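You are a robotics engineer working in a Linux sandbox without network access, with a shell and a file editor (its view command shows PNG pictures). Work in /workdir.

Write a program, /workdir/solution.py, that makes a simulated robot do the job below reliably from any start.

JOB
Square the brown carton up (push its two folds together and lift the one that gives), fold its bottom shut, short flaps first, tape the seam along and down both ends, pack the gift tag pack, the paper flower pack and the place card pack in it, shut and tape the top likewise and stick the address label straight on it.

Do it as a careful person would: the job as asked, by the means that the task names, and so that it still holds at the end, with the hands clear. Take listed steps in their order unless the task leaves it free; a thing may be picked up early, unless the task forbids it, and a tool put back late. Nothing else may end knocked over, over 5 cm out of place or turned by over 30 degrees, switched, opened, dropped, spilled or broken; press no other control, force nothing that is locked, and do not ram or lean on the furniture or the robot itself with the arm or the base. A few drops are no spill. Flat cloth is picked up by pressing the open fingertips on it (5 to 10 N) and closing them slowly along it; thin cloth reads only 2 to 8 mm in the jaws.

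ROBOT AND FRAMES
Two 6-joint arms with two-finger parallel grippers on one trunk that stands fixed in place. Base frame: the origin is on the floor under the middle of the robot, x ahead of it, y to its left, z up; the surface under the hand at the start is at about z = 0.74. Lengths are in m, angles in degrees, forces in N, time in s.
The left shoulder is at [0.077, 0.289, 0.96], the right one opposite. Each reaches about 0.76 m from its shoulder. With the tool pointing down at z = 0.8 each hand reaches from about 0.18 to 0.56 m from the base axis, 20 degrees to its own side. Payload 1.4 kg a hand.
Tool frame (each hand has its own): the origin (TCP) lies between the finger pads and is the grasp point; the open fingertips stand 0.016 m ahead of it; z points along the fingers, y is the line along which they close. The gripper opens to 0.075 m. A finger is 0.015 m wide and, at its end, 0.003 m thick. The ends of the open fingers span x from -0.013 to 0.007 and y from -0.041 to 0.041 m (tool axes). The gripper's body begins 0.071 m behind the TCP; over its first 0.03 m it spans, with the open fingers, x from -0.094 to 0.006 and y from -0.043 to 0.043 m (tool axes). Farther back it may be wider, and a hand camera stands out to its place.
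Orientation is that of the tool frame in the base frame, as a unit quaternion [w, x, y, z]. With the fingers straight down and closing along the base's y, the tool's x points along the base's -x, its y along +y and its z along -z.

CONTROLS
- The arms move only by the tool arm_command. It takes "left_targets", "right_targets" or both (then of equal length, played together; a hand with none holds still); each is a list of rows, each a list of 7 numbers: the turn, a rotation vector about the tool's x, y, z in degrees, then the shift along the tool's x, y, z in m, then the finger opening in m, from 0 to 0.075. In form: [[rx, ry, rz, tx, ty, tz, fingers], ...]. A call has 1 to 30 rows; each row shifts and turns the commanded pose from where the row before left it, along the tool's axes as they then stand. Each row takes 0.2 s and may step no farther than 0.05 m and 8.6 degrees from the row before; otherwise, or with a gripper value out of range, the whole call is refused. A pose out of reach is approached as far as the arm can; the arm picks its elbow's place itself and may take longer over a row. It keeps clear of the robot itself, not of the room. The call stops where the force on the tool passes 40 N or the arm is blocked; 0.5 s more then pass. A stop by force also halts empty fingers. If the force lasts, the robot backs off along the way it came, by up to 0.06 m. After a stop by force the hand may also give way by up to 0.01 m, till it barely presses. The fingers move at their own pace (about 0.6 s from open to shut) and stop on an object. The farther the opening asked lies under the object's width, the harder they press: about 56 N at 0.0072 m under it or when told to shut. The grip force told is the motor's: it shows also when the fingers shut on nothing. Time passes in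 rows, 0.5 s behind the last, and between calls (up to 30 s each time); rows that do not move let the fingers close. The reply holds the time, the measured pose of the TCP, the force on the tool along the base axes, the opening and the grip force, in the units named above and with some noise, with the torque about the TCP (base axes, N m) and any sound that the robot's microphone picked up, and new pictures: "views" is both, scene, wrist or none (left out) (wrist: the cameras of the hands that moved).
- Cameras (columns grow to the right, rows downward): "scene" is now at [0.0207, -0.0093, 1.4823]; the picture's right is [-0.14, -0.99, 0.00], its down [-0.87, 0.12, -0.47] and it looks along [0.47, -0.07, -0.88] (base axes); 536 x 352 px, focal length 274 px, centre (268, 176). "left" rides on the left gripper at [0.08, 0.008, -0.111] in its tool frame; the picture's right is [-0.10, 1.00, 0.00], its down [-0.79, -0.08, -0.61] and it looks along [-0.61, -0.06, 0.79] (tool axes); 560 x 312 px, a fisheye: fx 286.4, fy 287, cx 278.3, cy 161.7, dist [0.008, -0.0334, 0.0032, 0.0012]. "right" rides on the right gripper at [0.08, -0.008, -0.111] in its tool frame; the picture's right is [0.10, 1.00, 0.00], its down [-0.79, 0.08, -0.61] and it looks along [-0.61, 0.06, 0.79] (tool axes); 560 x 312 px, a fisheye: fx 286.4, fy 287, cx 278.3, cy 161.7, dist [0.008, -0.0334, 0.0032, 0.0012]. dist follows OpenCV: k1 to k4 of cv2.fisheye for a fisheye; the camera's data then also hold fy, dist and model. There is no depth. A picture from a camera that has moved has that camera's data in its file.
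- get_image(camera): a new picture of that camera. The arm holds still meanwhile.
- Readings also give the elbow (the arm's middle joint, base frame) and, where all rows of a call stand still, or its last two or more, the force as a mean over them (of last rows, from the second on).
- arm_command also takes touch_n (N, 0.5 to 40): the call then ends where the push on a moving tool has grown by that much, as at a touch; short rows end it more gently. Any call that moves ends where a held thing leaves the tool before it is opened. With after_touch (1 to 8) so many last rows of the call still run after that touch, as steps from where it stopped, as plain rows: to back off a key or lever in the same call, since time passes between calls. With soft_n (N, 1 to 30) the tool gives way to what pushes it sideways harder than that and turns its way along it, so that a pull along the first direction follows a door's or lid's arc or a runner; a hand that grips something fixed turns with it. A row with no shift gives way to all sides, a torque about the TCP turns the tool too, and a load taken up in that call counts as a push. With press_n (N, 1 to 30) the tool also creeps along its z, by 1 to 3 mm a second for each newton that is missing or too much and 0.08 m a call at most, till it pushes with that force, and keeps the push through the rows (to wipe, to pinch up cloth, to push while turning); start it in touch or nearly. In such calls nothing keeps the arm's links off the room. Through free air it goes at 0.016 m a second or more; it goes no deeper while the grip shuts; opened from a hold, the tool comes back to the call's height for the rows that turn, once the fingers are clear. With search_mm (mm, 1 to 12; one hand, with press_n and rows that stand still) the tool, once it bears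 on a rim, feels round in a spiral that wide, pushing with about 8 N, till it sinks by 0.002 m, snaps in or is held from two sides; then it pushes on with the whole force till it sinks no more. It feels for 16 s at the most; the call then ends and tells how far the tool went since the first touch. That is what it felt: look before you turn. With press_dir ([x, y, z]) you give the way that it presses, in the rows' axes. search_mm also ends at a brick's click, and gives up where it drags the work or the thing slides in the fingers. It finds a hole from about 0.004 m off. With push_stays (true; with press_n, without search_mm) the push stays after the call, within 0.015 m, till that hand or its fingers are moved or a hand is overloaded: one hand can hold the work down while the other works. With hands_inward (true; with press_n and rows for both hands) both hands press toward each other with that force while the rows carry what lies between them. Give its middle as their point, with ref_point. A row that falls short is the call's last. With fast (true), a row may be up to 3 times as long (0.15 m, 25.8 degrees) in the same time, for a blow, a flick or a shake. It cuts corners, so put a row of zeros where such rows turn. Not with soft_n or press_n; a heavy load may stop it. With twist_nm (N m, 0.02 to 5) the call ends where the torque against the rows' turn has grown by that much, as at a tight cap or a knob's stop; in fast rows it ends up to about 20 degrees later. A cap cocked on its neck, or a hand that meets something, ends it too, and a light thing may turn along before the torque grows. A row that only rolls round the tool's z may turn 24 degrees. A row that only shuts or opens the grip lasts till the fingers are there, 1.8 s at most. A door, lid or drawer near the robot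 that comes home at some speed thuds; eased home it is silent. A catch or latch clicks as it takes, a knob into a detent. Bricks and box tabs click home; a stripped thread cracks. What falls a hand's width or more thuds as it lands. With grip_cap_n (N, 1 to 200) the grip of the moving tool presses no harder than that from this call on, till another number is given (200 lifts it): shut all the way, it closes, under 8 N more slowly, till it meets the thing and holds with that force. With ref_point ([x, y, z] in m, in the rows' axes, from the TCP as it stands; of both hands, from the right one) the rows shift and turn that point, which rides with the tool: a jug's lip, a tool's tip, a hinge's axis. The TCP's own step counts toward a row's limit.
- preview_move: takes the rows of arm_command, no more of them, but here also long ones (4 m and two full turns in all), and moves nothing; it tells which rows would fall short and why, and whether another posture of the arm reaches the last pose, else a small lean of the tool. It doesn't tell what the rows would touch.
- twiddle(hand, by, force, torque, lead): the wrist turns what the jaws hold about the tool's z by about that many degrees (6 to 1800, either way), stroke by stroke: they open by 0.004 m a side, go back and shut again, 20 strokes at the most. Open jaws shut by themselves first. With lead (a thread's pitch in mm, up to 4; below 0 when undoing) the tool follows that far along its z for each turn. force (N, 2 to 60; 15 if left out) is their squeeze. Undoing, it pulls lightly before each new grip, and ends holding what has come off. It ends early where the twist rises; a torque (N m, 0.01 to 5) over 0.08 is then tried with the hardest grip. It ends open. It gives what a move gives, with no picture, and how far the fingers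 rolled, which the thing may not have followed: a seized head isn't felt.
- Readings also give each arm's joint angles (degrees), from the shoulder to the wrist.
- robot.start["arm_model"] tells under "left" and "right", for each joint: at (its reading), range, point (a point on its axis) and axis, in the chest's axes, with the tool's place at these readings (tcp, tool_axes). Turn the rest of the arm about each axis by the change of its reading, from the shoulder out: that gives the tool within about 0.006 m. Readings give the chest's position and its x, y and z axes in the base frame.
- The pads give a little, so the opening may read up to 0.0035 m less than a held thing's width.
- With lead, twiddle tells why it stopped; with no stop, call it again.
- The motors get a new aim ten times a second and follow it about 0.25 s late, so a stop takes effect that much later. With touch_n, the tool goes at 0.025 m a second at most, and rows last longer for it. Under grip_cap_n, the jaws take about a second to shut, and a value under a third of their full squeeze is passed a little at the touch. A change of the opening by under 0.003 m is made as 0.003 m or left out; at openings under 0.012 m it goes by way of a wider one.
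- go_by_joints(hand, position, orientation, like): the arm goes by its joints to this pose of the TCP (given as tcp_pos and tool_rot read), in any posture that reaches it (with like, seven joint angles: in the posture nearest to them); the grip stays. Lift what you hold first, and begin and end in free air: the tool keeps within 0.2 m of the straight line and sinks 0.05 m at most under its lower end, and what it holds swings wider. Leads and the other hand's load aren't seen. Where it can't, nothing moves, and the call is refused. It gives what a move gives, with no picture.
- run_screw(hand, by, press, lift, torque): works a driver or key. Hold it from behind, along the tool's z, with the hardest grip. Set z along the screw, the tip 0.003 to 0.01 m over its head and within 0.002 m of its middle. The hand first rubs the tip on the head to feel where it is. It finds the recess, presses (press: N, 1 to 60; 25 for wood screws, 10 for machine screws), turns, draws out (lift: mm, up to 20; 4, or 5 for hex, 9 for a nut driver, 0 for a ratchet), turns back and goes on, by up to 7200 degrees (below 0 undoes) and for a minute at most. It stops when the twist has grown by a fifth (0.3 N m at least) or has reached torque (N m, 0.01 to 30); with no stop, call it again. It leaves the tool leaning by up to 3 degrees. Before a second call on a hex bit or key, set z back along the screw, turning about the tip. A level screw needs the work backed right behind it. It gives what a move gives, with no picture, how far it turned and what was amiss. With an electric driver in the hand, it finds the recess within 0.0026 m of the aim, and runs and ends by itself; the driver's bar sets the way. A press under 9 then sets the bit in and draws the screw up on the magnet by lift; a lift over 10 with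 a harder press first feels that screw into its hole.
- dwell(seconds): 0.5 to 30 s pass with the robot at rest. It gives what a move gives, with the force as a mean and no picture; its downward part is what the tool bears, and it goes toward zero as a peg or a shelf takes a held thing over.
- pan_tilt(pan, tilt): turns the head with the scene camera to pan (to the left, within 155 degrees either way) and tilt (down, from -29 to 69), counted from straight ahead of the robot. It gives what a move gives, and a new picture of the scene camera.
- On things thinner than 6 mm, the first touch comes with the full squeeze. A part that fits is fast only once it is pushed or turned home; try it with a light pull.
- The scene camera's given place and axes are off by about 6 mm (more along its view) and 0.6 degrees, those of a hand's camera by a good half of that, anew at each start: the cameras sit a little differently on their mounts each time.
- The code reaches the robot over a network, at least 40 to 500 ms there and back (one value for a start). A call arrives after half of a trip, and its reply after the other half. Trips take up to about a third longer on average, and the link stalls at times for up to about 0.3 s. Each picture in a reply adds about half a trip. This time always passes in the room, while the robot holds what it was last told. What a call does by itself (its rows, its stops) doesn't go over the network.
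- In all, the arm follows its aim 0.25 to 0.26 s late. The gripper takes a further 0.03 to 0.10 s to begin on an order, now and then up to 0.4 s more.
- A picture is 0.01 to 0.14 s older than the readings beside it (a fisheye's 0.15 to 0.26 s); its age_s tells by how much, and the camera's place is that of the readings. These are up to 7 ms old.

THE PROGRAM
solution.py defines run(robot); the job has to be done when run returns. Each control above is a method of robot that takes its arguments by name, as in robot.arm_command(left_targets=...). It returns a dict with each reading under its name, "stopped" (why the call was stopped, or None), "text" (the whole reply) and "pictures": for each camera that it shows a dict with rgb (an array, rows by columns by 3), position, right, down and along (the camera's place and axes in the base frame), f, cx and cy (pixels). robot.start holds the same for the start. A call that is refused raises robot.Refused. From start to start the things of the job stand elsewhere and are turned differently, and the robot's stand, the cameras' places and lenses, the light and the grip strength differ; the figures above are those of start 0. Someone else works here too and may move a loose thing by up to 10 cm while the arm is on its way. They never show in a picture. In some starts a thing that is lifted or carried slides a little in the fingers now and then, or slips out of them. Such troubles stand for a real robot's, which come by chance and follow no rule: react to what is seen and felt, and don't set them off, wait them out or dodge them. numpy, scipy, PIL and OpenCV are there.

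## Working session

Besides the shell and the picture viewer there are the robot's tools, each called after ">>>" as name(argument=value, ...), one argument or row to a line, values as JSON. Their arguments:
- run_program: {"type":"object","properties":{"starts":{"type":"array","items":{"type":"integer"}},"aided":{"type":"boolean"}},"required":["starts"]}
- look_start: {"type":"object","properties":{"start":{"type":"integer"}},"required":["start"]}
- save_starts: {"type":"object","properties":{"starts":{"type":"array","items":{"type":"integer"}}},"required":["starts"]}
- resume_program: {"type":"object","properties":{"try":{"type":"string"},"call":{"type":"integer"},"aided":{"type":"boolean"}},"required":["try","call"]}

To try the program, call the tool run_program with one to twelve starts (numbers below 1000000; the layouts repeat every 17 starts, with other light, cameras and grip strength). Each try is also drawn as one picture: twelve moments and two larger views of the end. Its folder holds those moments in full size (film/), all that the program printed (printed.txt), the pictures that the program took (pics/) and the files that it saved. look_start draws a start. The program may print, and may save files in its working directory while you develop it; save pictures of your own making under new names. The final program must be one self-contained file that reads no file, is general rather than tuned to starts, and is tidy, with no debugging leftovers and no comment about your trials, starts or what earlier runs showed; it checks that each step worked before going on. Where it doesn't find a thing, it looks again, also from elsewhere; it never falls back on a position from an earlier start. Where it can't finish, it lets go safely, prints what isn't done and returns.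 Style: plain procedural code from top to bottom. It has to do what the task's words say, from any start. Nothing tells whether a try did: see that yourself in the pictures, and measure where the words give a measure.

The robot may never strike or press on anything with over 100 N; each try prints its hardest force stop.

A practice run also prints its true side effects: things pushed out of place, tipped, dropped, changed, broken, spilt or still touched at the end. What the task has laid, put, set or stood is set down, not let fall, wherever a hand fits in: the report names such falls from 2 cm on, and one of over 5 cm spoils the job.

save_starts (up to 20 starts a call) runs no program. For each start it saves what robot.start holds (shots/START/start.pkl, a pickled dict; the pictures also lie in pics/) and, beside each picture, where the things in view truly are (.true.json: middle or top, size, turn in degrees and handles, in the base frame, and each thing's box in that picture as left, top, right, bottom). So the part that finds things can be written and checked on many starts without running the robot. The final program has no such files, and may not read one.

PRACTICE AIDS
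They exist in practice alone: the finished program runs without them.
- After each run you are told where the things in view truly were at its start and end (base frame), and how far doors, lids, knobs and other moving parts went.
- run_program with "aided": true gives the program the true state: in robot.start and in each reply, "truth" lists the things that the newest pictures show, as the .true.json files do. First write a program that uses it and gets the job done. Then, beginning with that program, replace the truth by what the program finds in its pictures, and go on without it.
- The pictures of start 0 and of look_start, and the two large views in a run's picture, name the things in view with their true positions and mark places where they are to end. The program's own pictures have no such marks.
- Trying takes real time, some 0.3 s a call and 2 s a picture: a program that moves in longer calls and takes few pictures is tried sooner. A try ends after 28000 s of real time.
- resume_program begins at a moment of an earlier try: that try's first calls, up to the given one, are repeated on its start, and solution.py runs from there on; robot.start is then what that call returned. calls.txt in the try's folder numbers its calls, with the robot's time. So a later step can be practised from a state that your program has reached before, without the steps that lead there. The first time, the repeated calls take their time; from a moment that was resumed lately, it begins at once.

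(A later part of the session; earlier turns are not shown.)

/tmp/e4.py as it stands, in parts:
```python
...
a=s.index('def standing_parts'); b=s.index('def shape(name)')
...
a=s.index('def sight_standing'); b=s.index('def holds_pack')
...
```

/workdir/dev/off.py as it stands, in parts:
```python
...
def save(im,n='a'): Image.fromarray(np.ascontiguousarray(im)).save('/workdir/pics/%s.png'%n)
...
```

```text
truly, at the start (base frame, m): brown carton middle [0.519, -0.173, 0.742], turned -92.0 degrees; gift tag pack middle [0.36, 0.012, 0.752], turned 104.0 degrees; brown carton inside top [0.479, -0.172, 0.818], turned -92.0 degrees; paper flower pack middle [0.409, 0.168, 0.757], turned 100.0 degrees; place card pack middle [0.488, 0.033, 0.755], turned 106.0 degrees; address label middle [0.619, 0.055, 0.815], turned -93.0 degrees; brown carton left bottom flap middle [0.44, -0.136, 0.748], turned to 0.0 degrees (shut 90.0, open 0.0); brown carton front bottom flap middle [0.435, -0.171, 0.742], turned to 0.0 degrees (shut 90.0, open 0.0); brown carton back bottom flap middle [0.431, -0.321, 0.751], turned to 0.0 degrees (shut 90.0, open 0.0); brown carton left wall middle [0.52, -0.138, 0.748], turned to 2.0 degrees (shut 90.0, open 0.0); brown carton back wall middle [0.515, -0.323, 0.751], turned to 178.0 degrees (shut 90.0, open 0.0); brown carton left top flap middle [0.6, -0.141, 0.748], turned to 0.0 degrees (shut 90.0, open 0.0); brown carton front top flap middle [0.603, -0.176, 0.742], turned to 0.0 degrees (shut 90.0, open 0.0); brown carton back top flap middle [0.599, -0.326, 0.751], turned to 0.0 degrees (shut 90.0, open 0.0)
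truly, at the end (base frame, m): brown carton middle [0.505, -0.166, 0.787], turned -86.0 degrees; brown carton inside top [0.428, -0.171, 0.748], turned -86.0 degrees; address label middle [0.402, -0.179, 0.835], turned -176.0 degrees; brown carton right wall middle [0.435, -0.284, 0.787], turned to 88.8 degrees (shut 90.0, open 0.0); brown carton right top flap middle [0.432, -0.246, 0.829], turned to 90.8 degrees (shut 90.0, open 0.0)
truly, parts that move: brown carton left bottom flap turns from 90 (shut) to 0 (open) degrees: 0 at the start, 0 to 152.7 on the way, 89.8 at the end; brown carton front bottom flap turns from 90 (shut) to 0 (open) degrees: 0 at the start, -22.4 to 90.4 on the way, 90.3 at the end; brown carton back bottom flap turns from 90 (shut) to 0 (open) degrees: 0 at the start, -30.3 to 90.4 on the way, 90.1 at the end; brown carton left wall turns from 90 (shut) to 0 (open) degrees: 2 at the start, 2 to 135 on the way, 88.8 at the end; brown carton back wall turns from 90 (shut) to 0 (open) degrees: 178 at the start, 45 to 178 on the way, 91.2 at the end; brown carton left top flap turns from 90 (shut) to 0 (open) degrees: 0 at the start, -47.9 to 152.2 on the way, 90.8 at the end; brown carton front top flap turns from 90 (shut) to 0 (open) degrees: 0 at the start, -20.6 to 90.4 on the way, 90.3 at the end; brown carton back top flap turns from 90 (shut) to 0 (open) degrees: 0 at the start, -28.6 to 90.4 on the way, 90.3 at the end
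The job is done.

start 216: the program ran to its end; ended at 1023 s after 458 calls; force stops 4, the hardest at 51 N; side effects: none; picture: runs/106_start216/film.png
truly, at the start (base frame, m): brown carton middle [0.435, -0.229, 0.742], turned -81.0 degrees; gift tag pack middle [0.375, -0.003, 0.752], turned -114.0 degrees; brown carton inside top [0.396, -0.235, 0.818], turned -81.0 degrees; paper flower pack middle [0.361, 0.122, 0.757], turned -82.0 degrees; place card pack middle [0.498, 0.031, 0.755], turned 55.0 degrees; address label middle [0.627, 0.054, 0.815], turned -67.0 degrees; brown carton left bottom flap middle [0.351, -0.207, 0.748], turned to 0.0 degrees (shut 90.0, open 0.0); brown carton front bottom flap middle [0.352, -0.242, 0.742], turned to 0.0 degrees (shut 90.0, open 0.0); brown carton left wall middle [0.43, -0.194, 0.748], turned to 2.0 degrees (shut 90.0, open 0.0); brown carton back bottom flap middle [0.376, -0.39, 0.751], turned to 0.0 degrees (shut 90.0, open 0.0); brown carton back wall middle [0.459, -0.377, 0.751], turned to 178.0 degrees (shut 90.0, open 0.0); brown carton left top flap middle [0.509, -0.182, 0.748], turned to 0.0 degrees (shut 90.0, open 0.0); brown carton front top flap middle [0.518, -0.216, 0.742], turned to 0.0 degrees (shut 90.0, open 0.0); brown carton back top flap middle [0.542, -0.364, 0.751], turned to 0.0 degrees (shut 90.0, open 0.0); blue tape gun middle [0.494, -0.563, 0.769], turned 7.0 degrees
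truly, at the end (base frame, m): brown carton middle [0.34, -0.261, 0.787], turned 101.0 degrees; brown carton inside top [0.415, -0.246, 0.748], turned 101.0 degrees; place card pack middle [0.406, -0.26, 0.796], turned 2.0 degrees; address label middle [0.627, 0.054, 0.815], turned -67.0 degrees; blue tape gun middle [0.402, -0.552, 0.769], turned 36.0 degrees; brown carton front top flap middle [0.337, -0.261, 0.871], turned to -4.1 degrees (shut 90.0, open 0.0); brown carton left top flap middle [0.43, -0.321, 0.847], turned to 62.0 degrees (shut 90.0, open 0.0); brown carton left wall middle [0.438, -0.354, 0.787], turned to 89.2 degrees (shut 90.0, open 0.0); brown carton left bottom flap middle [0.429, -0.317, 0.745], turned to 89.7 degrees (shut 90.0, open 0.0)
truly, parts that move: brown carton left bottom flap turns from 90 (shut) to 0 (open) degrees: 0 at the start, 0 to 150.5 on the way, 89.7 at the end; brown carton front bottom flap turns from 90 (shut) to 0 (open) degrees: 0 at the start, -24.6 to 90.3 on the way, 90 at the end; brown carton left wall turns from 90 (shut) to 0 (open) degrees: 2 at the start, 2 to 135 on the way, 89.2 at the end; brown carton back bottom flap turns from 90 (shut) to 0 (open) degrees: 0 at the start, -26.8 to 90.3 on the way, 90 at the end; brown carton back wall turns from 90 (shut) to 0 (open) degrees: 178 at the start, 45 to 178 on the way, 90.8 at the end; brown carton left top flap turns from 90 (shut) to 0 (open) degrees: 0 at the start, -44.9 to 104.2 on the way, 62 at the end; brown carton front top flap turns from 90 (shut) to 0 (open) degrees: 0 at the start, -28.6 to 4.3 on the way, -4.1 at the end; brown carton back top flap turns from 90 (shut) to 0 (open) degrees: 0 at the start, -47.9 to 14.1 on the way, -1.1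 at the end
Trouble in folding the top shut: stopped in row 7 (right hand): the force on the tool passed its limit at 46 N (the readings are from after the stop); the commanded pose is now the measured one
Trouble in folding the top shut: stopped in row 7 (right hand): the force on the tool passed its limit at 51 N (the readings are from after the stop); the commanded pose is now the measured one
Trouble in folding the top shut: stopped in row 6 (right hand): the force on the tool passed its limit at 47 N (the readings are from after the stop); the commanded pose is now the measured one
Trouble in folding the top shut: stopped in row 7 (right hand): the force on the tool passed its limit at 44 N (the readings are from after the stop); the commanded pose is now the measured one
Not done: folding the top shut; taping one half of the top; turning the carton round for the top; taping the other half of the top; sticking the label on; putting the tape gun back.

start 217: the program ran to its end; ended at 962 s after 476 calls; force stops 0; side effects: none; picture: runs/106_start217/film.png
truly, at the start (base frame, m): brown carton middle [0.512, -0.057, 0.742], turned -77.0 degrees; gift tag pack middle [0.389, 0.114, 0.752], turned -101.0 degrees; brown carton inside top [0.473, -0.066, 0.818], turned -77.0 degrees; paper flower pack middle [0.394, 0.259, 0.757], turned 97.0 degrees; place card pack middle [0.504, 0.213, 0.755], turned 158.0 degrees; address label middle [0.648, 0.209, 0.815], turned -107.0 degrees; brown carton front bottom flap middle [0.43, -0.076, 0.742], turned to 0.0 degrees (shut 90.0, open 0.0); brown carton left bottom flap middle [0.426, -0.041, 0.748], turned to 0.0 degrees (shut 90.0, open 0.0); brown carton back bottom flap middle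 [0.464, -0.222, 0.751], turned to 0.0 degrees (shut 90.0, open 0.0); brown carton left wall middle [0.504, -0.023, 0.748], turned to 2.0 degrees (shut 90.0, open 0.0); brown carton back wall middle [0.546, -0.203, 0.751], turned to 178.0 degrees (shut 90.0, open 0.0); brown carton left top flap middle [0.582, -0.005, 0.748], turned to 0.0 degrees (shut 90.0, open 0.0); brown carton front top flap middle [0.594, -0.039, 0.742], turned to 0.0 degrees (shut 90.0, open 0.0); label feeder middle [0.679, 0.2, 0.777], turned -107.0 degrees; brown carton back top flap middle [0.627, -0.185, 0.751], turned to 0.0 degrees (shut 90.0, open 0.0); blue tape gun middle [0.511, -0.389, 0.769], turned 7.0 degrees
truly, at the end (base frame, m): brown carton middle [0.513, -0.157, 0.787], turned -86.0 degrees; brown carton inside top [0.436, -0.163, 0.748], turned -86.0 degrees; address label middle [0.402, -0.168, 0.835], turned -176.0 degrees; brown carton right wall middle [0.445, -0.277, 0.787], turned to 87.4 degrees (shut 90.0, open 0.0)
truly, parts that move: brown carton front bottom flap turns from 90 (shut) to 0 (open) degrees: 0 at the start, -23.2 to 90.4 on the way, 90.2 at the end; brown carton left bottom flap turns from 90 (shut) to 0 (open) degrees: 0 at the start, 0 to 152.6 on the way, 89.8 at the end; brown carton back bottom flap turns from 90 (shut) to 0 (open) degrees: 0 at the start, -29.5 to 90.4 on the way, 90.1 at the end; brown carton left wall turns from 90 (shut) to 0 (open) degrees: 2 at the start, 2 to 135 on the way, 87.4 at the end; brown carton back wall turns from 90 (shut) to 0 (open) degrees: 178 at the start, 45 to 178 on the way, 92.6 at the end; brown carton left top flap turns from 90 (shut) to 0 (open) degrees: 0 at the start, -47.3 to 153.7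 on the way, 91.7 at the end; brown carton front top flap turns from 90 (shut) to 0 (open) degrees: 0 at the start, -21.4 to 90.4 on the way, 90.3 at the end; brown carton back top flap turns from 90 (shut) to 0 (open) degrees: 0 at the start, -29.7 to 90.4 on the way, 90.2 at the end
The job is done.

start 218: the program ran to its end; ended at 984 s after 486 calls; force stops 0; side effects: none; picture: runs/106_start218/film.png
truly, at the start (base frame, m): brown carton middle [0.453, -0.186, 0.742], turned -78.0 degrees; gift tag pack middle [0.315, -0.049, 0.752], turned -176.0 degrees; brown carton inside top [0.414, -0.195, 0.818], turned -78.0 degrees; paper flower pack middle [0.328, 0.126, 0.757], turned -53.0 degrees; place card pack middle [0.436, 0.097, 0.755], turned -104.0 degrees; address label middle [0.532, 0.058, 0.815], turned -79.0 degrees; brown carton left bottom flap middle [0.367, -0.169, 0.748], turned to 0.0 degrees (shut 90.0, open 0.0); brown carton front bottom flap middle [0.371, -0.204, 0.742], turned to 0.0 degrees (shut 90.0, open 0.0); brown carton left wall middle [0.446, -0.152, 0.748], turned to 2.0 degrees (shut 90.0, open 0.0); brown carton back bottom flap middle [0.402, -0.35, 0.751], turned to 0.0 degrees (shut 90.0, open 0.0); brown carton left top flap middle [0.524, -0.135, 0.748], turned to 0.0 degrees (shut 90.0, open 0.0); brown carton back wall middle [0.484, -0.333, 0.751], turned to 178.0 degrees (shut 90.0, open 0.0); brown carton front top flap middle [0.535, -0.169, 0.742], turned to 0.0 degrees (shut 90.0, open 0.0); brown carton back top flap middle [0.566, -0.316, 0.751], turned to 0.0 degrees (shut 90.0, open 0.0); label feeder middle [0.564, 0.064, 0.777], turned -79.0 degrees; blue tape gun middle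 [0.447, -0.57, 0.769], turned 0.0 degrees
truly, at the end (base frame, m): brown carton middle [0.516, -0.16, 0.787], turned -85.0 degrees; brown carton inside top [0.439, -0.166, 0.748], turned -85.0 degrees; address label middle [0.4, -0.173, 0.835], turned -173.0 degrees; blue tape gun middle [0.445, -0.571, 0.769], turned -1.0 degrees
truly, parts that move: brown carton left bottom flap turns from 90 (shut) to 0 (open) degrees: 0 at the start, 0 to 151.5 on the way, 89.7 at the end; brown carton front bottom flap turns from 90 (shut) to 0 (open) degrees: 0 at the start, -27 to 90.4 on the way, 90.2 at the end; brown carton left wall turns from 90 (shut) to 0 (open) degrees: 2 at the start, 2 to 135 on the way, 89.6 at the end; brown carton back bottom flap turns from 90 (shut) to 0 (open) degrees: 0 at the start, -30.1 to 90.4 on the way, 90 at the end; brown carton left top flap turns from 90 (shut) to 0 (open) degrees: 0 at the start, -43.9 to 150.7 on the way, 90.1 at the end; brown carton back wall turns from 90 (shut) to 0 (open) degrees: 178 at the start, 45 to 178 on the way, 90.4 at the end; brown carton front top flap turns from 90 (shut) to 0 (open) degrees: 0 at the start, -20 to 90.4 on the way, 90.3 at the end; brown carton back top flap turns from 90 (shut) to 0 (open) degrees: 0 at the start, -29.3 to 90.4 on the way, 90.2 at the end
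Trouble in laying the tape gun ready: stopped in row 2 (right hand): the held thing left the tool; the commanded pose is now the measured one
The job is done.

start 219: the program ran to its end; ended at 978 s after 505 calls; force stops 0; side effects: none; picture: runs/106_start219/film.png
truly, at the start (base frame, m): brown carton middle [0.317, -0.05, 0.742], turned -90.0 degrees; gift tag pack middle [0.215, 0.121, 0.752], turned 43.0 degrees; brown carton inside top [0.277, -0.05, 0.818], turned -90.0 degrees; paper flower pack middle [0.201, 0.261, 0.757], turned -1.0 degrees; place card pack middle [0.339, 0.147, 0.755], turned 9.0 degrees; address label middle [0.444, 0.2, 0.815], turned -90.0 degrees; brown carton left bottom flap middle [0.237, -0.015, 0.748], turned to 0.0 degrees (shut 90.0, open 0.0); brown carton front bottom flap middle [0.233, -0.05, 0.742], turned to 0.0 degrees (shut 90.0, open 0.0); brown carton left wall middle [0.317, -0.015, 0.748], turned to 2.0 degrees (shut 90.0, open 0.0); label feeder middle [0.477, 0.2, 0.777], turned -90.0 degrees; brown carton back bottom flap middle [0.233, -0.2, 0.751], turned to 0.0 degrees (shut 90.0, open 0.0); brown carton back wall middle [0.317, -0.2, 0.751], turned to 178.0 degrees (shut 90.0, open 0.0); brown carton left top flap middle [0.397, -0.015, 0.748], turned to 0.0 degrees (shut 90.0, open 0.0); brown carton front top flap middle [0.401, -0.05, 0.742], turned to 0.0 degrees (shut 90.0, open 0.0); brown carton back top flap middle [0.401, -0.2, 0.751], turned to 0.0 degrees (shut 90.0, open 0.0); blue tape gun middle [0.357, -0.415, 0.769], turned 0.0 degrees
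truly, at the end (base frame, m): brown carton middle [0.502, -0.164, 0.787], turned -88.0 degrees; brown carton inside top [0.425, -0.167, 0.748], turned -88.0 degrees; address label middle [0.395, -0.179, 0.835], turned -177.0 degrees; blue tape gun middle [0.353, -0.414, 0.769], turned -1.0 degrees; brown carton right wall middle [0.429, -0.28, 0.787], turned to 88.7 degrees (shut 90.0, open 0.0); brown carton right top flap middle [0.427, -0.242, 0.829], turned to 90.8 degrees (shut 90.0, open 0.0)
truly, parts that move: brown carton left bottom flap turns from 90 (shut) to 0 (open) degrees: 0 at the start, 0 to 151.4 on the way, 89.8 at the end; brown carton front bottom flap turns from 90 (shut) to 0 (open) degrees: 0 at the start, -25.7 to 90.4 on the way, 90.2 at the end; brown carton left wall turns from 90 (shut) to 0 (open) degrees: 2 at the start, 2 to 135 on the way, 88.7 at the end; brown carton back bottom flap turns from 90 (shut) to 0 (open) degrees: 0 at the start, -30.7 to 90.4 on the way, 90.1 at the end; brown carton back wall turns from 90 (shut) to 0 (open) degrees: 178 at the start, 45 to 178 on the way, 91.3 at the end; brown carton left top flap turns from 90 (shut) to 0 (open) degrees: 0 at the start, -49.4 to 152.2 on the way, 90.6 at the end; brown carton front top flap turns from 90 (shut) to 0 (open) degrees: 0 at the start, -23.7 to 90.4 on the way, 90.3 at the end; brown carton back top flap turns from 90 (shut) to 0 (open) degrees: 0 at the start, -30 to 90.4 on the way, 90.2 at the end
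Trouble in putting the tape gun back: stopped in row 6 (right hand): the held thing left the tool; the commanded pose is now the measured one
The job is done.

start 220: the program ran to its end; ended at 871 s after 461 calls; force stops 0; side effects: none; picture: runs/106_start220/film.png
truly, at the start (base frame, m): brown carton middle [0.419, -0.159, 0.742], turned -101.0 degrees; gift tag pack middle [0.339, 0.075, 0.752], turned -80.0 degrees; brown carton inside top [0.38, -0.151, 0.818], turned -101.0 degrees; paper flower pack middle [0.324, 0.237, 0.757], turned -119.0 degrees; place card pack middle [0.435, 0.138, 0.755], turned -91.0 degrees; address label middle [0.515, 0.15, 0.815], turned -78.0 degrees; brown carton left bottom flap middle [0.347, -0.109, 0.748], turned to 0.0 degrees (shut 90.0, open 0.0); brown carton front bottom flap middle [0.337, -0.143, 0.742], turned to 0.0 degrees (shut 90.0, open 0.0); brown carton left wall middle [0.426, -0.124, 0.748], turned to 2.0 degrees (shut 90.0, open 0.0); brown carton back bottom flap middle [0.309, -0.29, 0.751], turned to 0.0 degrees (shut 90.0, open 0.0); brown carton back wall middle [0.391, -0.306, 0.751], turned to 178.0 degrees (shut 90.0, open 0.0); brown carton left top flap middle [0.504, -0.139, 0.748], turned to 0.0 degrees (shut 90.0, open 0.0); brown carton front top flap middle [0.501, -0.174, 0.742], turned to 0.0 degrees (shut 90.0, open 0.0); brown carton back top flap middle [0.473, -0.322, 0.751], turned to 0.0 degrees (shut 90.0, open 0.0); label feeder middle [0.548, 0.157, 0.777], turned -78.0 degrees; blue tape gun middle [0.53, -0.46, 0.769], turned 7.0 degrees
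truly, at the end (base frame, m): brown carton middle [0.498, -0.161, 0.787], turned -87.0 degrees; brown carton inside top [0.422, -0.165, 0.748], turned -87.0 degrees; address label middle [0.395, -0.167, 0.835], turned -176.0 degrees; brown carton right wall middle [0.427, -0.28, 0.787], turned to 87.4 degrees (shut 90.0, open 0.0); brown carton right top flap middle [0.424, -0.242, 0.829], turned to 90.6 degrees (shut 90.0, open 0.0)
truly, parts that move: brown carton left bottom flap turns from 90 (shut) to 0 (open) degrees: 0 at the start, -0.1 to 154 on the way, 89.8 at the end; brown carton front bottom flap turns from 90 (shut) to 0 (open) degrees: 0 at the start, -23.6 to 90.4 on the way, 90.2 at the end; brown carton left wall turns from 90 (shut) to 0 (open) degrees: 2 at the start, 2 to 135 on the way, 87.4 at the end; brown carton back bottom flap turns from 90 (shut) to 0 (open) degrees: 0 at the start, -29.4 to 90.3 on the way, 90.1 at the end; brown carton back wall turns from 90 (shut) to 0 (open) degrees: 178 at the start, 45 to 178 on the way, 92.6 at the end; brown carton left top flap turns from 90 (shut) to 0 (open) degrees: 0 at the start, -48 to 153.4 on the way, 91.5 at the end; brown carton front top flap turns from 90 (shut) to 0 (open) degrees: 0 at the start, -22.8 to 90.4 on the way, 90.3 at the end; brown carton back top flap turns from 90 (shut) to 0 (open) degrees: 0 at the start, -30 to 90.4 on the way, 90.2 at the end
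The job is done.

start 221: the program ran to its end; ended at 893 s after 470 calls; force stops 0; side effects: none; picture: runs/106_start221/film.png
truly, at the start (base frame, m): brown carton middle [0.417, -0.15, 0.742], turned -90.0 degrees; gift tag pack middle [0.37, 0.026, 0.752], turned 28.0 degrees; brown carton inside top [0.377, -0.15, 0.818], turned -90.0 degrees; paper flower pack middle [0.328, 0.137, 0.757], turned -158.0 degrees; place card pack middle [0.443, 0.137, 0.755], turned -147.0 degrees; address label middle [0.544, 0.1, 0.815], turned -90.0 degrees; brown carton back bottom flap middle [0.333, -0.3, 0.751], turned to 0.0 degrees (shut 90.0, open 0.0); brown carton front bottom flap middle [0.333, -0.15, 0.742], turned to 0.0 degrees (shut 90.0, open 0.0); brown carton left bottom flap middle [0.337, -0.115, 0.748], turned to 0.0 degrees (shut 90.0, open 0.0); brown carton back wall middle [0.417, -0.3, 0.751], turned to 178.0 degrees (shut 90.0, open 0.0); brown carton left wall middle [0.417, -0.115, 0.748], turned to 2.0 degrees (shut 90.0, open 0.0); brown carton back top flap middle [0.501, -0.3, 0.751], turned to 0.0 degrees (shut 90.0, open 0.0); brown carton front top flap middle [0.501, -0.15, 0.742], turned to 0.0 degrees (shut 90.0, open 0.0); brown carton left top flap middle [0.497, -0.115, 0.748], turned to 0.0 degrees (shut 90.0, open 0.0); blue tape gun middle [0.457, -0.515, 0.769], turned 0.0 degrees; label feeder middle [0.577, 0.1, 0.777], turned -90.0 degrees
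truly, at the end (base frame, m): brown carton middle [0.498, -0.167, 0.787], turned -87.0 degrees; brown carton inside top [0.422, -0.171, 0.748], turned -87.0 degrees; address label middle [0.385, -0.177, 0.835], turned -178.0 degrees; blue tape gun middle [0.459, -0.515, 0.769], turned 0.0 degrees; brown carton right wall middle [0.428, -0.286, 0.787], turned to 87.4 degrees (shut 90.0, open 0.0); brown carton right top flap middle [0.424, -0.247, 0.829], turned to 90.0 degrees (shut 90.0, open 0.0)
truly, parts that move: brown carton back bottom flap turns from 90 (shut) to 0 (open) degrees: 0 at the start, -28.3 to 90.3 on the way, 90.1 at the end; brown carton front bottom flap turns from 90 (shut) to 0 (open) degrees: 0 at the start, -23 to 90.3 on the way, 90.2 at the end; brown carton left bottom flap turns from 90 (shut) to 0 (open) degrees: 0 at the start, -0.1 to 150.4 on the way, 89.8 at the end; brown carton back wall turns from 90 (shut) to 0 (open) degrees: 178 at the start, 45 to 178 on the way, 92.6 at the end; brown carton left wall turns from 90 (shut) to 0 (open) degrees: 2 at the start, 2 to 135 on the way, 87.4 at the end; brown carton back top flap turns from 90 (shut) to 0 (open) degrees: 0 at the start, -30.9 to 90.3 on the way, 90.3 at the end; brown carton front top flap turns from 90 (shut) to 0 (open) degrees: 0 at the start, -21.9 to 90.3 on the way, 90.3 at the end; brown carton left top flap turns from 90 (shut) to 0 (open) degrees: 0 at the start, -47.7 to 153.2 on the way, 91.2 at the end
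The job is done.

start 222: the program ran to its end; ended at 950 s after 485 calls; force stops 0; side effects: none; picture: runs/106_start222/film.png
truly, at the start (base frame, m): brown carton middle [0.417, -0.05, 0.742], turned -90.0 degrees; gift tag pack middle [0.326, 0.119, 0.752], turned 93.0 degrees; brown carton inside top [0.377, -0.05, 0.818], turned -90.0 degrees; paper flower pack middle [0.307, 0.288, 0.757], turned 103.0 degrees; place card pack middle [0.431, 0.183, 0.755], turned -134.0 degrees; address label middle [0.544, 0.2, 0.815], turned -90.0 degrees; brown carton left bottom flap middle [0.337, -0.015, 0.748], turned to 0.0 degrees (shut 90.0, open 0.0); brown carton front bottom flap middle [0.333, -0.05, 0.742], turned to 0.0 degrees (shut 90.0, open 0.0); brown carton left wall middle [0.417, -0.015, 0.748], turned to 2.0 degrees (shut 90.0, open 0.0); brown carton back bottom flap middle [0.333, -0.2, 0.751], turned to 0.0 degrees (shut 90.0, open 0.0); label feeder middle [0.577, 0.2, 0.777], turned -90.0 degrees; brown carton back wall middle [0.417, -0.2, 0.751], turned to 178.0 degrees (shut 90.0, open 0.0); brown carton left top flap middle [0.497, -0.015, 0.748], turned to 0.0 degrees (shut 90.0, open 0.0); brown carton front top flap middle [0.501, -0.05, 0.742], turned to 0.0 degrees (shut 90.0, open 0.0); brown carton back top flap middle [0.501, -0.2, 0.751], turned to 0.0 degrees (shut 90.0, open 0.0)
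truly, at the end (base frame, m): brown carton middle [0.51, -0.169, 0.787], turned -89.0 degrees; brown carton inside top [0.433, -0.17, 0.748], turned -89.0 degrees; address label middle [0.403, -0.181, 0.835], turned -180.0 degrees; blue tape gun middle [0.455, -0.415, 0.769], turned 0.0 degrees; brown carton right wall middle [0.435, -0.285, 0.787], turned to 87.4 degrees (shut 90.0, open 0.0); brown carton right top flap middle [0.433, -0.247, 0.829], turned to 90.7 degrees (shut 90.0, open 0.0)
truly, parts that move: brown carton left bottom flap turns from 90 (shut) to 0 (open) degrees: 0 at the start, 0 to 154.1 on the way, 89.8 at the end; brown carton front bottom flap turns from 90 (shut) to 0 (open) degrees: 0 at the start, -24.8 to 90.4 on the way, 90.2 at the end; brown carton left wall turns from 90 (shut) to 0 (open) degrees: 2 at the start, 2 to 135 on the way, 87.4 at the end; brown carton back bottom flap turns from 90 (shut) to 0 (open) degrees: 0 at the start, -28.5 to 90.3 on the way, 90 at the end; brown carton back wall turns from 90 (shut) to 0 (open) degrees: 178 at the start, 45 to 178 on the way, 92.6 at the end; brown carton left top flap turns from 90 (shut) to 0 (open) degrees: 0 at the start, -46.3 to 148.3 on the way, 90 at the end; brown carton front top flap turns from 90 (shut) to 0 (open) degrees: 0 at the start, -24.1 to 90.3 on the way, 90.3 at the end; brown carton back top flap turns from 90 (shut) to 0 (open) degrees: 0 at the start, -29.1 to 90.3 on the way, 90.3 at the end
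The job is done.

start 223: the program ran to its end; ended at 1081 s after 530 calls; force stops 0; side effects: none; picture: runs/106_start223/film.png
truly, at the start (base frame, m): brown carton middle [0.396, -0.132, 0.742], turned -94.0 degrees; gift tag pack middle [0.262, 0.032, 0.752], turned 57.0 degrees; brown carton inside top [0.357, -0.129, 0.818], turned -94.0 degrees; paper flower pack middle [0.288, 0.159, 0.757], turned -113.0 degrees; place card pack middle [0.409, 0.145, 0.755], turned 158.0 degrees; address label middle [0.524, 0.096, 0.815], turned -92.0 degrees; brown carton front bottom flap middle [0.313, -0.125, 0.742], turned to 0.0 degrees (shut 90.0, open 0.0); brown carton left bottom flap middle [0.319, -0.091, 0.748], turned to 0.0 degrees (shut 90.0, open 0.0); brown carton back bottom flap middle [0.302, -0.275, 0.751], turned to 0.0 degrees (shut 90.0, open 0.0); brown carton left wall middle [0.399, -0.097, 0.748], turned to 2.0 degrees (shut 90.0, open 0.0); brown carton back wall middle [0.385, -0.281, 0.751], turned to 178.0 degrees (shut 90.0, open 0.0); label feeder middle [0.557, 0.095, 0.777], turned -92.0 degrees; brown carton left top flap middle [0.479, -0.102, 0.748], turned to 0.0 degrees (shut 90.0, open 0.0); brown carton front top flap middle [0.48, -0.138, 0.742], turned to 0.0 degrees (shut 90.0, open 0.0); brown carton back top flap middle [0.469, -0.287, 0.751], turned to 0.0 degrees (shut 90.0, open 0.0); blue tape gun middle [0.397, -0.48, 0.769], turned 3.0 degrees
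truly, at the end (base frame, m): brown carton middle [0.516, -0.161, 0.787], turned -87.0 degrees; brown carton inside top [0.439, -0.166, 0.748], turned -87.0 degrees; address label middle [0.409, -0.17, 0.835], turned -177.0 degrees; blue tape gun middle [0.392, -0.481, 0.769], turned 2.0 degrees; brown carton right wall middle [0.446, -0.28, 0.787], turned to 88.2 degrees (shut 90.0, open 0.0); brown carton right top flap middle [0.442, -0.241, 0.829], turned to 90.0 degrees (shut 90.0, open 0.0)
truly, parts that move: brown carton front bottom flap turns from 90 (shut) to 0 (open) degrees: 0 at the start, -25.9 to 90.4 on the way, 90.2 at the end; brown carton left bottom flap turns from 90 (shut) to 0 (open) degrees: 0 at the start, 0 to 151.2 on the way, 89.7 at the end; brown carton back bottom flap turns from 90 (shut) to 0 (open) degrees: 0 at the start, -28.6 to 90.4 on the way, 90.1 at the end; brown carton left wall turns from 90 (shut) to 0 (open) degrees: 2 at the start, 2 to 135 on the way, 88.2 at the end; brown carton back wall turns from 90 (shut) to 0 (open) degrees: 178 at the start, 45 to 178 on the way, 91.8 at the end; brown carton left top flap turns from 90 (shut) to 0 (open) degrees: 0 at the start, -45.6 to 152.9 on the way, 91.1 at the end; brown carton front top flap turns from 90 (shut) to 0 (open) degrees: 0 at the start, -22.7 to 90.4 on the way, 90.3 at the end; brown carton back top flap turns from 90 (shut) to 0 (open) degrees: 0 at the start, -29.8 to 90.4 on the way, 90.3 at the end
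Trouble in taping one half of the top: stopped in row 14 (right hand): the held thing left the tool; the commanded pose is now the measured one
The job is done.
```

```bash
cd /workdir; cat src/g_carton.py src/h_fold.py
```

```text
# ---------------------------------------------------------------- the carton, once it is squared

LENGTH, WIDTH, HEIGHT, FLAP = 0.224, 0.154, 0.091, 0.076
STANCES = {'lying': (TABLE + 0.0785, rot(Y, -90)), 'on its flaps': (TABLE + 0.1215, np.eye(3)), 'upright': (TABLE + 0.0475, np.eye(3))}
LONG, SHORT = slice(4, 6), slice(6, 8)


def carton_parts(v):
    """The numbers are x, y, turn and shear, then how far the upper and any lower flaps (far, near, left, right) lean inward."""
    height, axes = STANCES[S['stance']]
    across = rot(Z, v[3]) @ X
    height -= (S['stance'] == 'lying') * (1 - cos(v[3])) * WIDTH / 2
    parts = [block(NOTHING, vec(WIDTH + 0.003, LENGTH + 0.003, HEIGHT), np.column_stack([across, Y, Z]))]
    for k, angle in enumerate(v[4:]):
        up, short = (Z, -Z)[k // 4], k // 2 % 2
        hinge, along, size = ((across * WIDTH / 2, Y, LENGTH - 0.01), (Y * LENGTH / 2, across, WIDTH - 0.008))[short]
        hinge = hinge * (1, -1)[k % 2]
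        way = up * cos(angle) - unit(hinge - along * (hinge @ along)) * sin(angle)
        parts.append(block(hinge + up * (HEIGHT / 2 - 0.003 * short) + way * FLAP / 2, vec(size, FLAP, 0.003),
                           np.column_stack([along, way, np.cross(along, way)])))
    return [('brown', corners @ axes.T + Z * height) for corners in parts]


def carton_model(v):
    return placed(carton_parts(v), v)


def note_carton(v):
    note('carton', v, carton_parts(v))


def foresee(stance, v):
    """Keeps a way in which the carton may stand after the next moves; the last of them is the intended one."""
    S['guesses'] = [(stance, v)] + (S['guesses'] or [(S['stance'], WHERE['carton'])])


def foresee_flaps(pair, angle):
    v = WHERE['carton'].copy()
    v[pair] = angle
    foresee(S['stance'], v)


def carton():
    """The middle of the carton's rim, and its axes: y lies along the seam."""
    v = WHERE['carton']
    return flat(v, STANCES[S['stance']][0] + HEIGHT / 2), rot(Z, v[2])


def lookout(h):
    """A pose from which the hand's camera sees the carton from the hand's own side."""
    target = flat(WHERE['carton'], STANCES[S['stance']][0] + 0.03)
    poses = []
    for azimuth, tilt, distance in ((60, 55, 0.34), (45, 58, 0.34), (75, 55, 0.34), (60, 45, 0.32), (35, 50, 0.32), (90, 50, 0.32)):
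        sight = rot(Z, -SIDE[h] * azimuth) @ rot(Y, -tilt) @ DOWN
        R = sight @ rot(Y, 25)
        poses.append((target - sight[:, 2] * distance - R @ CAMERA, R, []))
    return max(poses, key=lambda goal: min(3, leeway(ik(h, *goal[:2])), room_gap(h, ik(h, *goal[:2]), 0.075) * 100))


def carton_fits(pics, guesses, turns):
    """Lays the carton on the pictures in one guessed way after another. Gives the share that fits, the stance and the numbers."""
    for S['stance'], guess in guesses:
        spread = np.r_[0.01, 0.01, 5, 2, np.full(len(guess) - 4, 5)]
        for pic, reach in zip([None] + pics, (0, 0.13, 0.04, 0.04)):
            start = guess if pic is None else search(pic, carton_model, guess, reach, turns)[0]
            v, share = fit(pics, carton_model, start, spread, (12, 12, 8, 5, 3, 3))
            yield share, S['stance'], v


def watch(turns=(-8, 0, 8), enough=0.5, trust=0.05):
    """Looks at the carton with the head's and the free hands' cameras and notes how it stands.

    Where the pictures hardly decide, the way that was intended counts for a little more."""
    hands = [h for h in HANDS if not S['held'][h]]
    for _ in range(3):
        guesses = S['guesses'] or [(S['stance'], WHERE['carton'])]
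        S['stance'], expected = guesses[0]
        note_carton(expected)
        travel(grip=0.075, **{h: lookout(h) for h in hands})
        pics, fits = [look(camera) for camera in ['scene'] + hands], []
        for found in carton_fits(pics, guesses, turns):
            fits.append(found)
            if found[0] > enough:
                break
        share, S['stance'], v = fits[np.argmax([found[0] + trust * (k <= len(pics)) for k, found in enumerate(fits)])]
        S['seen'] = ('carton', len(fits), round(float(share), 2))  #dev
        note_carton(v)
        if share <= 0.36:
            travel(**AWAY)
            pic = look('scene')
            fits = [(*search(pic, carton_model, guess, 0.16, np.arange(-90, 90, 10)), S['stance']) for S['stance'], guess in guesses]
            v, _, S['stance'] = max(fits, key=lambda found: found[1])
            note_carton(v)
        elif np.linalg.norm(v[:2] - expected[:2]) < 0.06:
            S['guesses'] = []
            return pics
        S['guesses'] = [(S['stance'], v)] + guesses
    raise Trouble('the carton does not look as it should')


def has_moved(name, model):
    """Tells from a picture of the scene whether a thing has left its place, and notes the new one."""
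    pic = look('scene')
    here = search(pic, model, WHERE[name], 0.003, (0,))[1]
    v, match = search(pic, model, WHERE[name], 0.13, (-20, -10, 0, 10, 20))
    S['seen'] = (name, round(float(here), 2), round(float(match), 2))  #dev
    if match < here + 0.04 or np.linalg.norm(v[:2] - WHERE[name][:2]) < 0.009:
        return False
    note(name, v, carton_parts(v) if name == 'carton' else None)
    return True


def approach(goal, *stage, grip=0.0, hands=HANDS):
    """Brings the hands to goal(h, *stage) beside the carton, and makes sure that it is still there."""
    confirmed = False
    for _ in range(4):
        before = WHERE['carton']
        travel(grip=grip, **{h: goal(h, *stage) for h in hands})
        if confirmed or not has_moved('carton', carton_model):
            return
        note_carton(before)
        watch()
        confirmed = np.linalg.norm(WHERE['carton'][:2] - before[:2]) < 0.008
    raise Trouble('the carton does not stay in its place')


def working_spot(y=-0.17, wanted=0.155):
    """Where the carton can be worked on, near this y and with its middle about that far from the other things."""
    spots = np.array([(x, y, 0.76) for x in np.arange(0.41, 0.451, 0.01) for y in np.arange(-0.26, -0.165, 0.01)])
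    room = np.min([outside(spots, box) for name in (*PACKS, 'feeder') for box in ROOM.get(name, ())], 0)
    usual = vec(0.43 + 0.15 * (WHERE['carton'][0] - 0.43), y, 0.76)
    return flat(spots[np.argmax(3 * np.minimum(room, wanted) - np.linalg.norm((spots - usual) * (2, 1, 1), axis=1))])


# ---------------------------------------------------------------- squaring the carton and folding its flaps

def squaring_place():
    """The nearest place where both hands can work on the flat carton. It lies well to the right: a later move that way would skew it."""
    v = WHERE['flat carton']
    return vec(np.clip(v[0], 0.41, 0.44), min(v[1], -0.245), np.clip(v[2], -4, 4))


def find_flat_carton():
    travel(**{h: (flat(WHERE['flat carton'], 0.92) + vec(-0.07, SIDE[h] * 0.3, 0), rot(Y, -20) @ DOWN, []) for h in HANDS})
    if not locate('flat carton', look('scene'), WHERE['flat carton'], 0.13, np.arange(-36, 37, 6)):
        find_again('flat carton')
        note('flat carton', np.r_[WHERE['flat carton'][:2], wrap(WHERE['flat carton'][2], 180)])


def line_up():
    """Slides the flat carton under two fingertips to where it can be squared."""
    def goal(h, v, up, down=0.0, pull=NOTHING):
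        s = SIDE[h]
        return tip(flat(v, 0.751 - 0.002 * s + up) + rot(Z, v[2]) @ Y * s * 0.12, rot(X, -s * 20) @ rot(Y, lean) @ DOWN, pull - Z * down)
    for _ in range(4):
        v, wanted = WHERE['flat carton'], squaring_place()
        if np.all(np.abs(wanted - v) < (0.02, 0.02, 6)):
            return
        lean = 8 if wanted[0] > v[0] + 0.01 else -12
        travel(grip=0.0, **{h: goal(h, v, 0.05) for h in HANDS})
        if not has_moved('flat carton', model_of('flat carton')):
            pull = {h: 3 * unit(goal(h, wanted, 0)[0] - goal(h, v, 0)[0]) for h in HANDS}
            both(goal, [(v, 0.016)], step=0.018)
            both(goal, [(v, 0), (v, 0, 4), (v, 0, 8)], step=0.008)
            go(**{h: [goal(h, v + (wanted - v) * t, 0, 8, pull[h]) for t in (0.1, 0.4, 0.7, 1)] for h in HANDS}, step=0.012)
            both(goal, [(wanted, 0), (wanted, 0.05)], step=0.02)
            note('flat carton', wanted)
        find_flat_carton()
    raise Trouble('the flat carton does not slide')


def flex(height, push):
    """Pushes the folds together and lifts the right one half way, once. Tells whether it gave.

    A flat carton gives only to a push along the plane between its layers. So the left fingers' corner rests on the table,
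    and the right fingers' corner is set at this height above it."""
    corner = {h: vec(0.006, -SIDE[h] * 0.003, 0.016) for h in HANDS}
    level = dict.fromkeys(HANDS, TABLE)
    v = WHERE['flat carton']
    W = rot(Z, v[2])

    def goal(h, out, up=None, angle=2.0, force=0.0):
        s = SIDE[h]
        R = W @ rot(X, -s * 22) @ rot(Y, -20) @ DOWN
        if h == 'left':
            y, z = 0.185 + max(out, 0.006), 0.002 if up is None else up
        else:
            y, z = -0.035 - 0.15 * cos(angle) - out, 0.15 * (sin(angle) - sin(2)) + (height if up is None else up)
        at = flat(v, level[h] + z) + W @ Y * (y - s * 0.0003 * force)
        return at - R @ corner[h], R, [(W @ vec(0, -s * force, -0.12 * force * (s > 0)), corner[h])]

    def place(h):
        return pose(h)[0] + pose(h)[1] @ corner[h]

    def span():
        return np.linalg.norm(place('left') - place('right'))
    travel(grip=0.0, **{h: goal(h, 0.014, 0.045) for h in HANDS})
    if has_moved('flat carton', model_of('flat carton')):
        return False
    both(goal, [(0.014, 0.014)], step=0.016)
    both(goal, [(0.014, -0.005)], step=0.0065)
    S['level'] = {h: place(h)[2] + 0.28 * (place(h)[2] - TABLE + 0.005) - 0.0022 for h in HANDS}
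    level.update(S['level'])
    both(goal, [(0.014, 0.012), (0.007, 0.012), (0.007,)], step=0.007)
    level['right'] += S['level']['right'] + height - place('right')[2]
    both(goal, [(-0.008,), (-0.008, None, 2, 5)], step=0.005)
    gave = False
    if span() > 0.353:
        both(goal, [(-0.006, None, *w) for w in ((2, push), (8, push), (14, push - 2), (22, 12), (32, 8), (46, 5))], step=0.01)
        gave = 0.33 < span() < 0.355
        if gave:
            call('dwell', seconds=3)
        both(goal, [(-0.006, None, angle, 4) for angle in (32, 18, 6)], step=0.016)
    pushed = (place('left') - flat(v)) @ W @ Y - 0.185
    both(goal, [(0.016, 0.013), (0.016, 0.05)], step=0.016)
    note('flat carton', v + flat(W @ Y * pushed))
    return gave


def ease_creases():
    for height, push in ((0.0105, 19), (0.009, 22), (0.0105, 22), (0.012, 22), (0.0105, 24), (0.0075, 24)):
        find_flat_carton()
        line_up()
        if flex(height, push):
            S['stance'] = 'lying'
            note_carton(np.r_[WHERE['flat carton'], -82, np.zeros(8)])
            del ROOM['flat carton']
            return
    raise Trouble('neither fold of the carton gives')


def square():
    """Pushes the folds together, lifts the right one and folds it well over, since it springs back."""
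    def at(y, z):
        v = WHERE['carton']
        return flat(v, z) + rot(Z, v[2]) @ Y * (0.106 - 0.075 * sin(v[3]) + y)

    def hand(y, z, lean, fy=0, fz=0):
        W = rot(Z, WHERE['carton'][2])
        return tip(at(y, z), W @ rot(X, lean) @ rot(Y, -20) @ DOWN, W @ vec(0, fy, fz))

    def lifter(angle, lean, fy, fz, shift=0.0, deep=0.012):
        return hand(shift - 0.213 - 0.152 * cos(angle) + deep * sin(lean) - 0.004 * cos(lean),
                    0.744 + 0.152 * sin(angle) - deep * cos(lean) - 0.004 * sin(lean), lean, fy, fz)
    if WHERE['carton'][3] > -7:
        return
    approach(lambda h: hand(0.018, 0.79, -20) if h == 'left' else hand(-0.385, 0.79, 3))
    shift = np.clip(WHERE['flat carton'][1] + 0.125 - at(0, 0)[1], -0.055, 0)
    for shear in (-65, -45, -25, 0):
        foresee('lying', np.r_[at(shift * (shear > -30) - 0.111 + 0.075 * sin(shear), 0)[:2], WHERE['carton'][2], shear, np.zeros(8)])
    left, right = (S['level'][h] + 0.003 for h in HANDS)
    go(left=[hand(0.018, left + 0.01, -20)], right=[hand(-0.385, right + 0.01, 3)], step=0.02)
    go(left=[hand(0.016, left + 0.001, -20), hand(0.005, left, -20, -3, -3), hand(0.005, left, -20, -12, -6)],
       right=[hand(-0.383, right + 0.001, 3), hand(-0.374, right + 0.001, 3, 3), hand(-0.367, right + 0.001, 3, 14, -1)], step=0.007)
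    go(left=[hand(0.005, left + up, -20, fy, fz) for up, fy, fz in ((0, -12, -6), (0, -10, -6), (0.001, -6, -4), (0.002, -3, -2),
                                                                    (0.004, -2, 0), (0.009, -2, 0), (0.017, -2, 0))],
       right=[lifter(9, 3, 14, -1, deep=0.008)] + [lifter(*w, -1) for w in ((16, 3, 12), (30, 0, 8), (45, -5, 4), (60, -15, 3),
                                                                             (72, -22, 3), (84, -30, 3))], step=0.012)
    go(left=[hand(0.005 + shift, 0.76, -25, -3), hand(0.007 + shift, 0.756, -35, -1)],
       right=[lifter(84, -30, 2, -1, shift), lifter(98, -40, 3, -8, shift)], step=0.012)
    go(left=[hand(0.02 + shift, 0.82, -25), hand(0.06 + shift, 0.89, -25), hand(0.215 + shift, 0.94, -25)])
    go(right=[lifter(angle, -35, 1, -4, shift) for angle in (115, 128, 138)], step=0.012)
    call('dwell', seconds=11)
    go(right=[lifter(angle, -30, 0, -1, shift) for angle in (120, 105, 90)]
       + [hand(-0.25 + shift, 0.91, -25), hand(-0.3 + shift, 0.94, -10)], step=0.015)
    watch()
    if WHERE['carton'][3] < -7:
        raise Trouble('the carton does not stay square')


def stand_up():
    """Pinches the upper flap that faces the robot and stands the carton on its far end, at the working spot."""
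    def pinch(hinge, heading, slope, back=0.0):
        F = rot(Z, heading) @ rot(Y, slope)
        z = F @ rot(Z, -10) @ X
        return hinge - F[:, 0] * (0.052 + back), frame(z, np.cross(-F[:, 2], z)), []

    def before(h, lower, back):
        W = rot(Z, WHERE['carton'][2])
        return pinch(flat(WHERE['carton'], 0.894) - W @ (X * HEIGHT / 2 + lower * vec(0.012, 0, 0.022)), WHERE['carton'][2], 35, back)

    def tipped(angle, slope, lift=0.0, back=0.0):
        edge = S['spot'] + vec(-0.075, 0, TABLE + lift)
        return pinch(edge + rot(Y, angle) @ vec(-HEIGHT - (0.004 if taped else FLAP), 0, 0.15), 0, slope, back)
    if S['stance'] != 'lying':
        return
    taped = len(WHERE['carton']) == 8
    S['spot'] = working_spot(-0.21, 0.2) if taped else working_spot()
    if not 0.385 < WHERE['carton'][0] < 0.5:
        slide_to_spot()
    travel(left=AWAY['left'])
    approach(before, 0.3, 0.07, grip=0.07, hands=['right'])
    go(right=[before('right', 1, 0.04), before('right', 1, 0)], step=0.02)
    go(right=[before('right', 0, 0)], grip=0.0, hold=3, step=0.01)
    if gap('right') < 0.001:
        raise Trouble('the flap is not in the fingers')
    foresee('lying', np.r_[S['spot'][:2] - (0.06, 0), 0, WHERE['carton'][3:]])
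    foresee('upright' if taped else 'on its flaps', np.r_[S['spot'][:2], 0, WHERE['carton'][3:]])
    aloft = flat(WHERE['carton'], 0.94 if taped else 0.978) - X * 0.02
    go(right=[pinch(aloft, WHERE['carton'][2], 62), tipped(68, 75, 0.028)], step=0.016)
    go(right=[tipped(68, 75), tipped(78, 76), tipped(90, 76)], step=0.012)
    fingers('right', 0.05)
    go(right=[tipped(90, 65, back=0.055)], step=0.02)
    watch()
    if S['stance'] == 'lying':
        raise Trouble('the carton does not stand')


RAMPS = {'left': rot(X, -45) @ rot(Y, -35) @ rot(Z, -90) @ DOWN, 'right': rot(X, 46) @ rot(Y, -4) @ DOWN}


def spread_long_flaps():
    """Bends the long flaps outward, out of the short ones' way, by pressing the fingers' slopes on their edges."""
    def goal(h, angle, out=0, down=0, up=0.0):
        (rim, W), s = carton(), SIDE[h]
        return tip(rim + W @ vec(-s * (0.051 + FLAP * sin(angle)), s * 0.02, FLAP * cos(angle) - 0.012 + up),
                   W @ RAMPS[h], W @ vec(-s * out, 0, -down))
    if WHERE['carton'][LONG].max() < -6:
        return
    approach(goal, 0, 0, 0, 0.045)
    foresee_flaps(LONG, -12)
    both(goal, [(0, 0, 0, 0.005), (0, 1, 1), (10, 2.5, 5), (20, 3, 6), (28, 3, 6)], step=0.008, hold=10)
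    both(goal, [(10,), (0,), (0, 0, 0, 0.05)], step=0.015)
    watch()
    if WHERE['carton'][LONG].max() > 1:
        raise Trouble('a long flap leans inward')


def spread_short_flaps():
    """Bends the short flaps outward, out of the hand's way."""
    def goal(h, angle, out=0, down=0, up=0.0):
        (rim, W), s = carton(), SIDE[h]
        return tip(rim + W @ vec(0, s * (0.087 + FLAP * sin(angle)), FLAP * cos(angle) - 0.02 + up),
                   W @ rot(X, -s * 45) @ rot(Z, -s * 90) @ DOWN, W @ vec(0, s * out, -down))
    if WHERE['carton'][SHORT].max() < -12:
        return
    approach(goal, 0, 0, 0, 0.05)
    foresee_flaps(SHORT, -24)
    both(goal, [(0, 0, 0, 0.005), (0, 1, 1), (10, 2, 3), (25, 2, 4), (45, 2, 4)], step=0.01, hold=10)
    both(goal, [(20,), (0,), (0, 0, 0, 0.05)], step=0.02)
    watch()
    if WHERE['carton'][SHORT].max() > -5:
        raise Trouble('a short flap stays in the way')


def fold_short_flaps():
    """Folds the short flaps far into the carton and holds them there, so that they spring back to about level."""
    def goal(h, angle, radius=0.058, out=0.0, force=0.0):
        (rim, W), s = carton(), SIDE[h]
        return tip(rim + W @ (vec(0, s * 0.108, -0.004) + rot(X, s * angle) @ vec(0, s * (0.004 + out), radius)),
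                   W @ rot(Y, -12) @ rot(X, -s * np.interp(angle, (0, 90, 150), (48, 37, 26))) @ rot(Z, -s * 90) @ DOWN,
                   W @ rot(X, s * angle) @ Y * -s * force)
    approach(goal, 0, 0.11, 0.06)
    foresee_flaps(SHORT, 88)
    both(goal, [(0, 0.045, 0.06), (0, 0.05, 0.03)], step=0.02)
    both(goal, [(0, 0.05)] + [(angle, 0.058, 0, 3.5) for angle in range(15, 151, 15)], step=0.01)
    call('dwell', seconds=6)
    depth = carton()[0][2] - max(fingertips(h)[2] for h in HANDS)
    print('depth %.3f' % depth, end=' ')  #dev
    both(goal, [(110,), (90,), (70,), (50,), (20, 0.1, 0.03)], step=0.015)
    watch()
    if depth < 0.02 or WHERE['carton'][SHORT].min() < 55:
        raise Trouble('a short flap does not fold')


def fold_long_flaps():
    """Folds the long flaps shut and holds them there. They spring back to about 50 degrees."""
    def goal(h, angle, inward=0, down=0, up=0.0):
        (rim, W), s = carton(), SIDE[h]
        angle = min(0, WHERE['carton'][LONG][HANDS.index(h)]) if angle is None else angle
        u = FLAP * sin(angle) - 0.025
        v = max(FLAP * cos(angle) - 0.008, u * cos(angle) / max(sin(angle), 1e-3) + 0.003)
        return tip(rim + W @ vec(s * (FLAP - u), s * 0.035, v + up), W @ RAMPS[h], W @ vec(-s * inward, 0, -down))
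    approach(goal, None, 0, 0, 0.035)
    foresee_flaps(LONG, 52)
    both(goal, [(None, 0, 0, 0.005), (None, 1, 1), (10, 2.5, 6), (20, 3, 8)], step=0.008)
    both(goal, [(32, 3, 8), (45, 2, 7), (60, 1, 7), (75, 0.5, 7), (90, 0, 8)], step=0.01)
    call('dwell', seconds=8)
    height = max(fingertips(h)[2] for h in HANDS) - carton()[0][2]
    print('height %.3f' % height, end=' ')  #dev
    both(goal, [(75,), (60,), (50,), (45, 0, 0, 0.04)], step=0.015)
    watch()
    if height > 0.018 or WHERE['carton'][LONG].min() < 30:
        raise Trouble('a long flap does not fold')


def open_up():
    straighten(20)
    spread_long_flaps()
    spread_short_flaps()


def fold_shut():
    straighten(20)
    if WHERE['carton'][LONG].max() < 35:
        spread_long_flaps()
        fold_short_flaps()
    fold_long_flaps()
    S['strips'] = [0, 0]
```

```bash
cd /workdir; python3 - <<'E'
from PIL import Image, ImageDraw
import glob, os
rows=[]
M=Image.new('RGB',(5*340,6*224))
for r,(s,k0) in enumerate(((213,10),(214,10),(216,10))):
    fs=sorted(glob.glob('runs/106_start%d/pics/*_scene.png'%s))
    print(s,[os.path.basename(f)[:3] for f in fs])
    skip={213:3,214:3,216:3}[s]
    sel=fs[-k0-skip:][:k0]
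    for k,f in enumerate(sel):
        im=Image.open(f).convert('RGB').crop((150,10,490,234)); d=ImageDraw.Draw(im); d.rectangle([0,0,70,12],fill=0); d.text((2,0),'%d %s'%(s,os.path.basename(f)[:3]),fill=(255,255,0))
        M.paste(im,((k%5)*340,(2*r+k//5)*224))
M.save('pics/a.png')
E
```

```text
213 ['000', '002', '051', '067', '069', '071', '078', '080', '092', '105', '111', '120', '124', '128', '132', '139', '143', '150', '154', '183', '187', '192', '196', '201', '205', '233', '237', '242', '246', '252', '256', '258', '262', '264', '268', '274', '278', '280', '284', '286', '290', '296', '300', '302', '306', '308', '312', '318', '322', '324', '328', '330', '334']
214 ['000', '002', '050', '066', '068', '070', '077', '079', '092', '105', '110', '119', '125', '129', '133', '140', '144', '151', '155', '184', '191', '196', '200', '205', '218', '231', '244']
216 ['000', '002', '052', '067', '069', '071', '084', '097', '103', '112', '116', '122', '126', '133', '137', '144', '148', '186', '190', '195', '199', '204', '208', '243', '247', '252', '256', '262', '267', '275', '279', '283', '287', '291', '355', '359', '365', '369', '382', '386', '391', '395', '401', '405', '418', '422', '427', '431', '437', '441', '454', '458', '461', '469', '473', '479', '483']
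```

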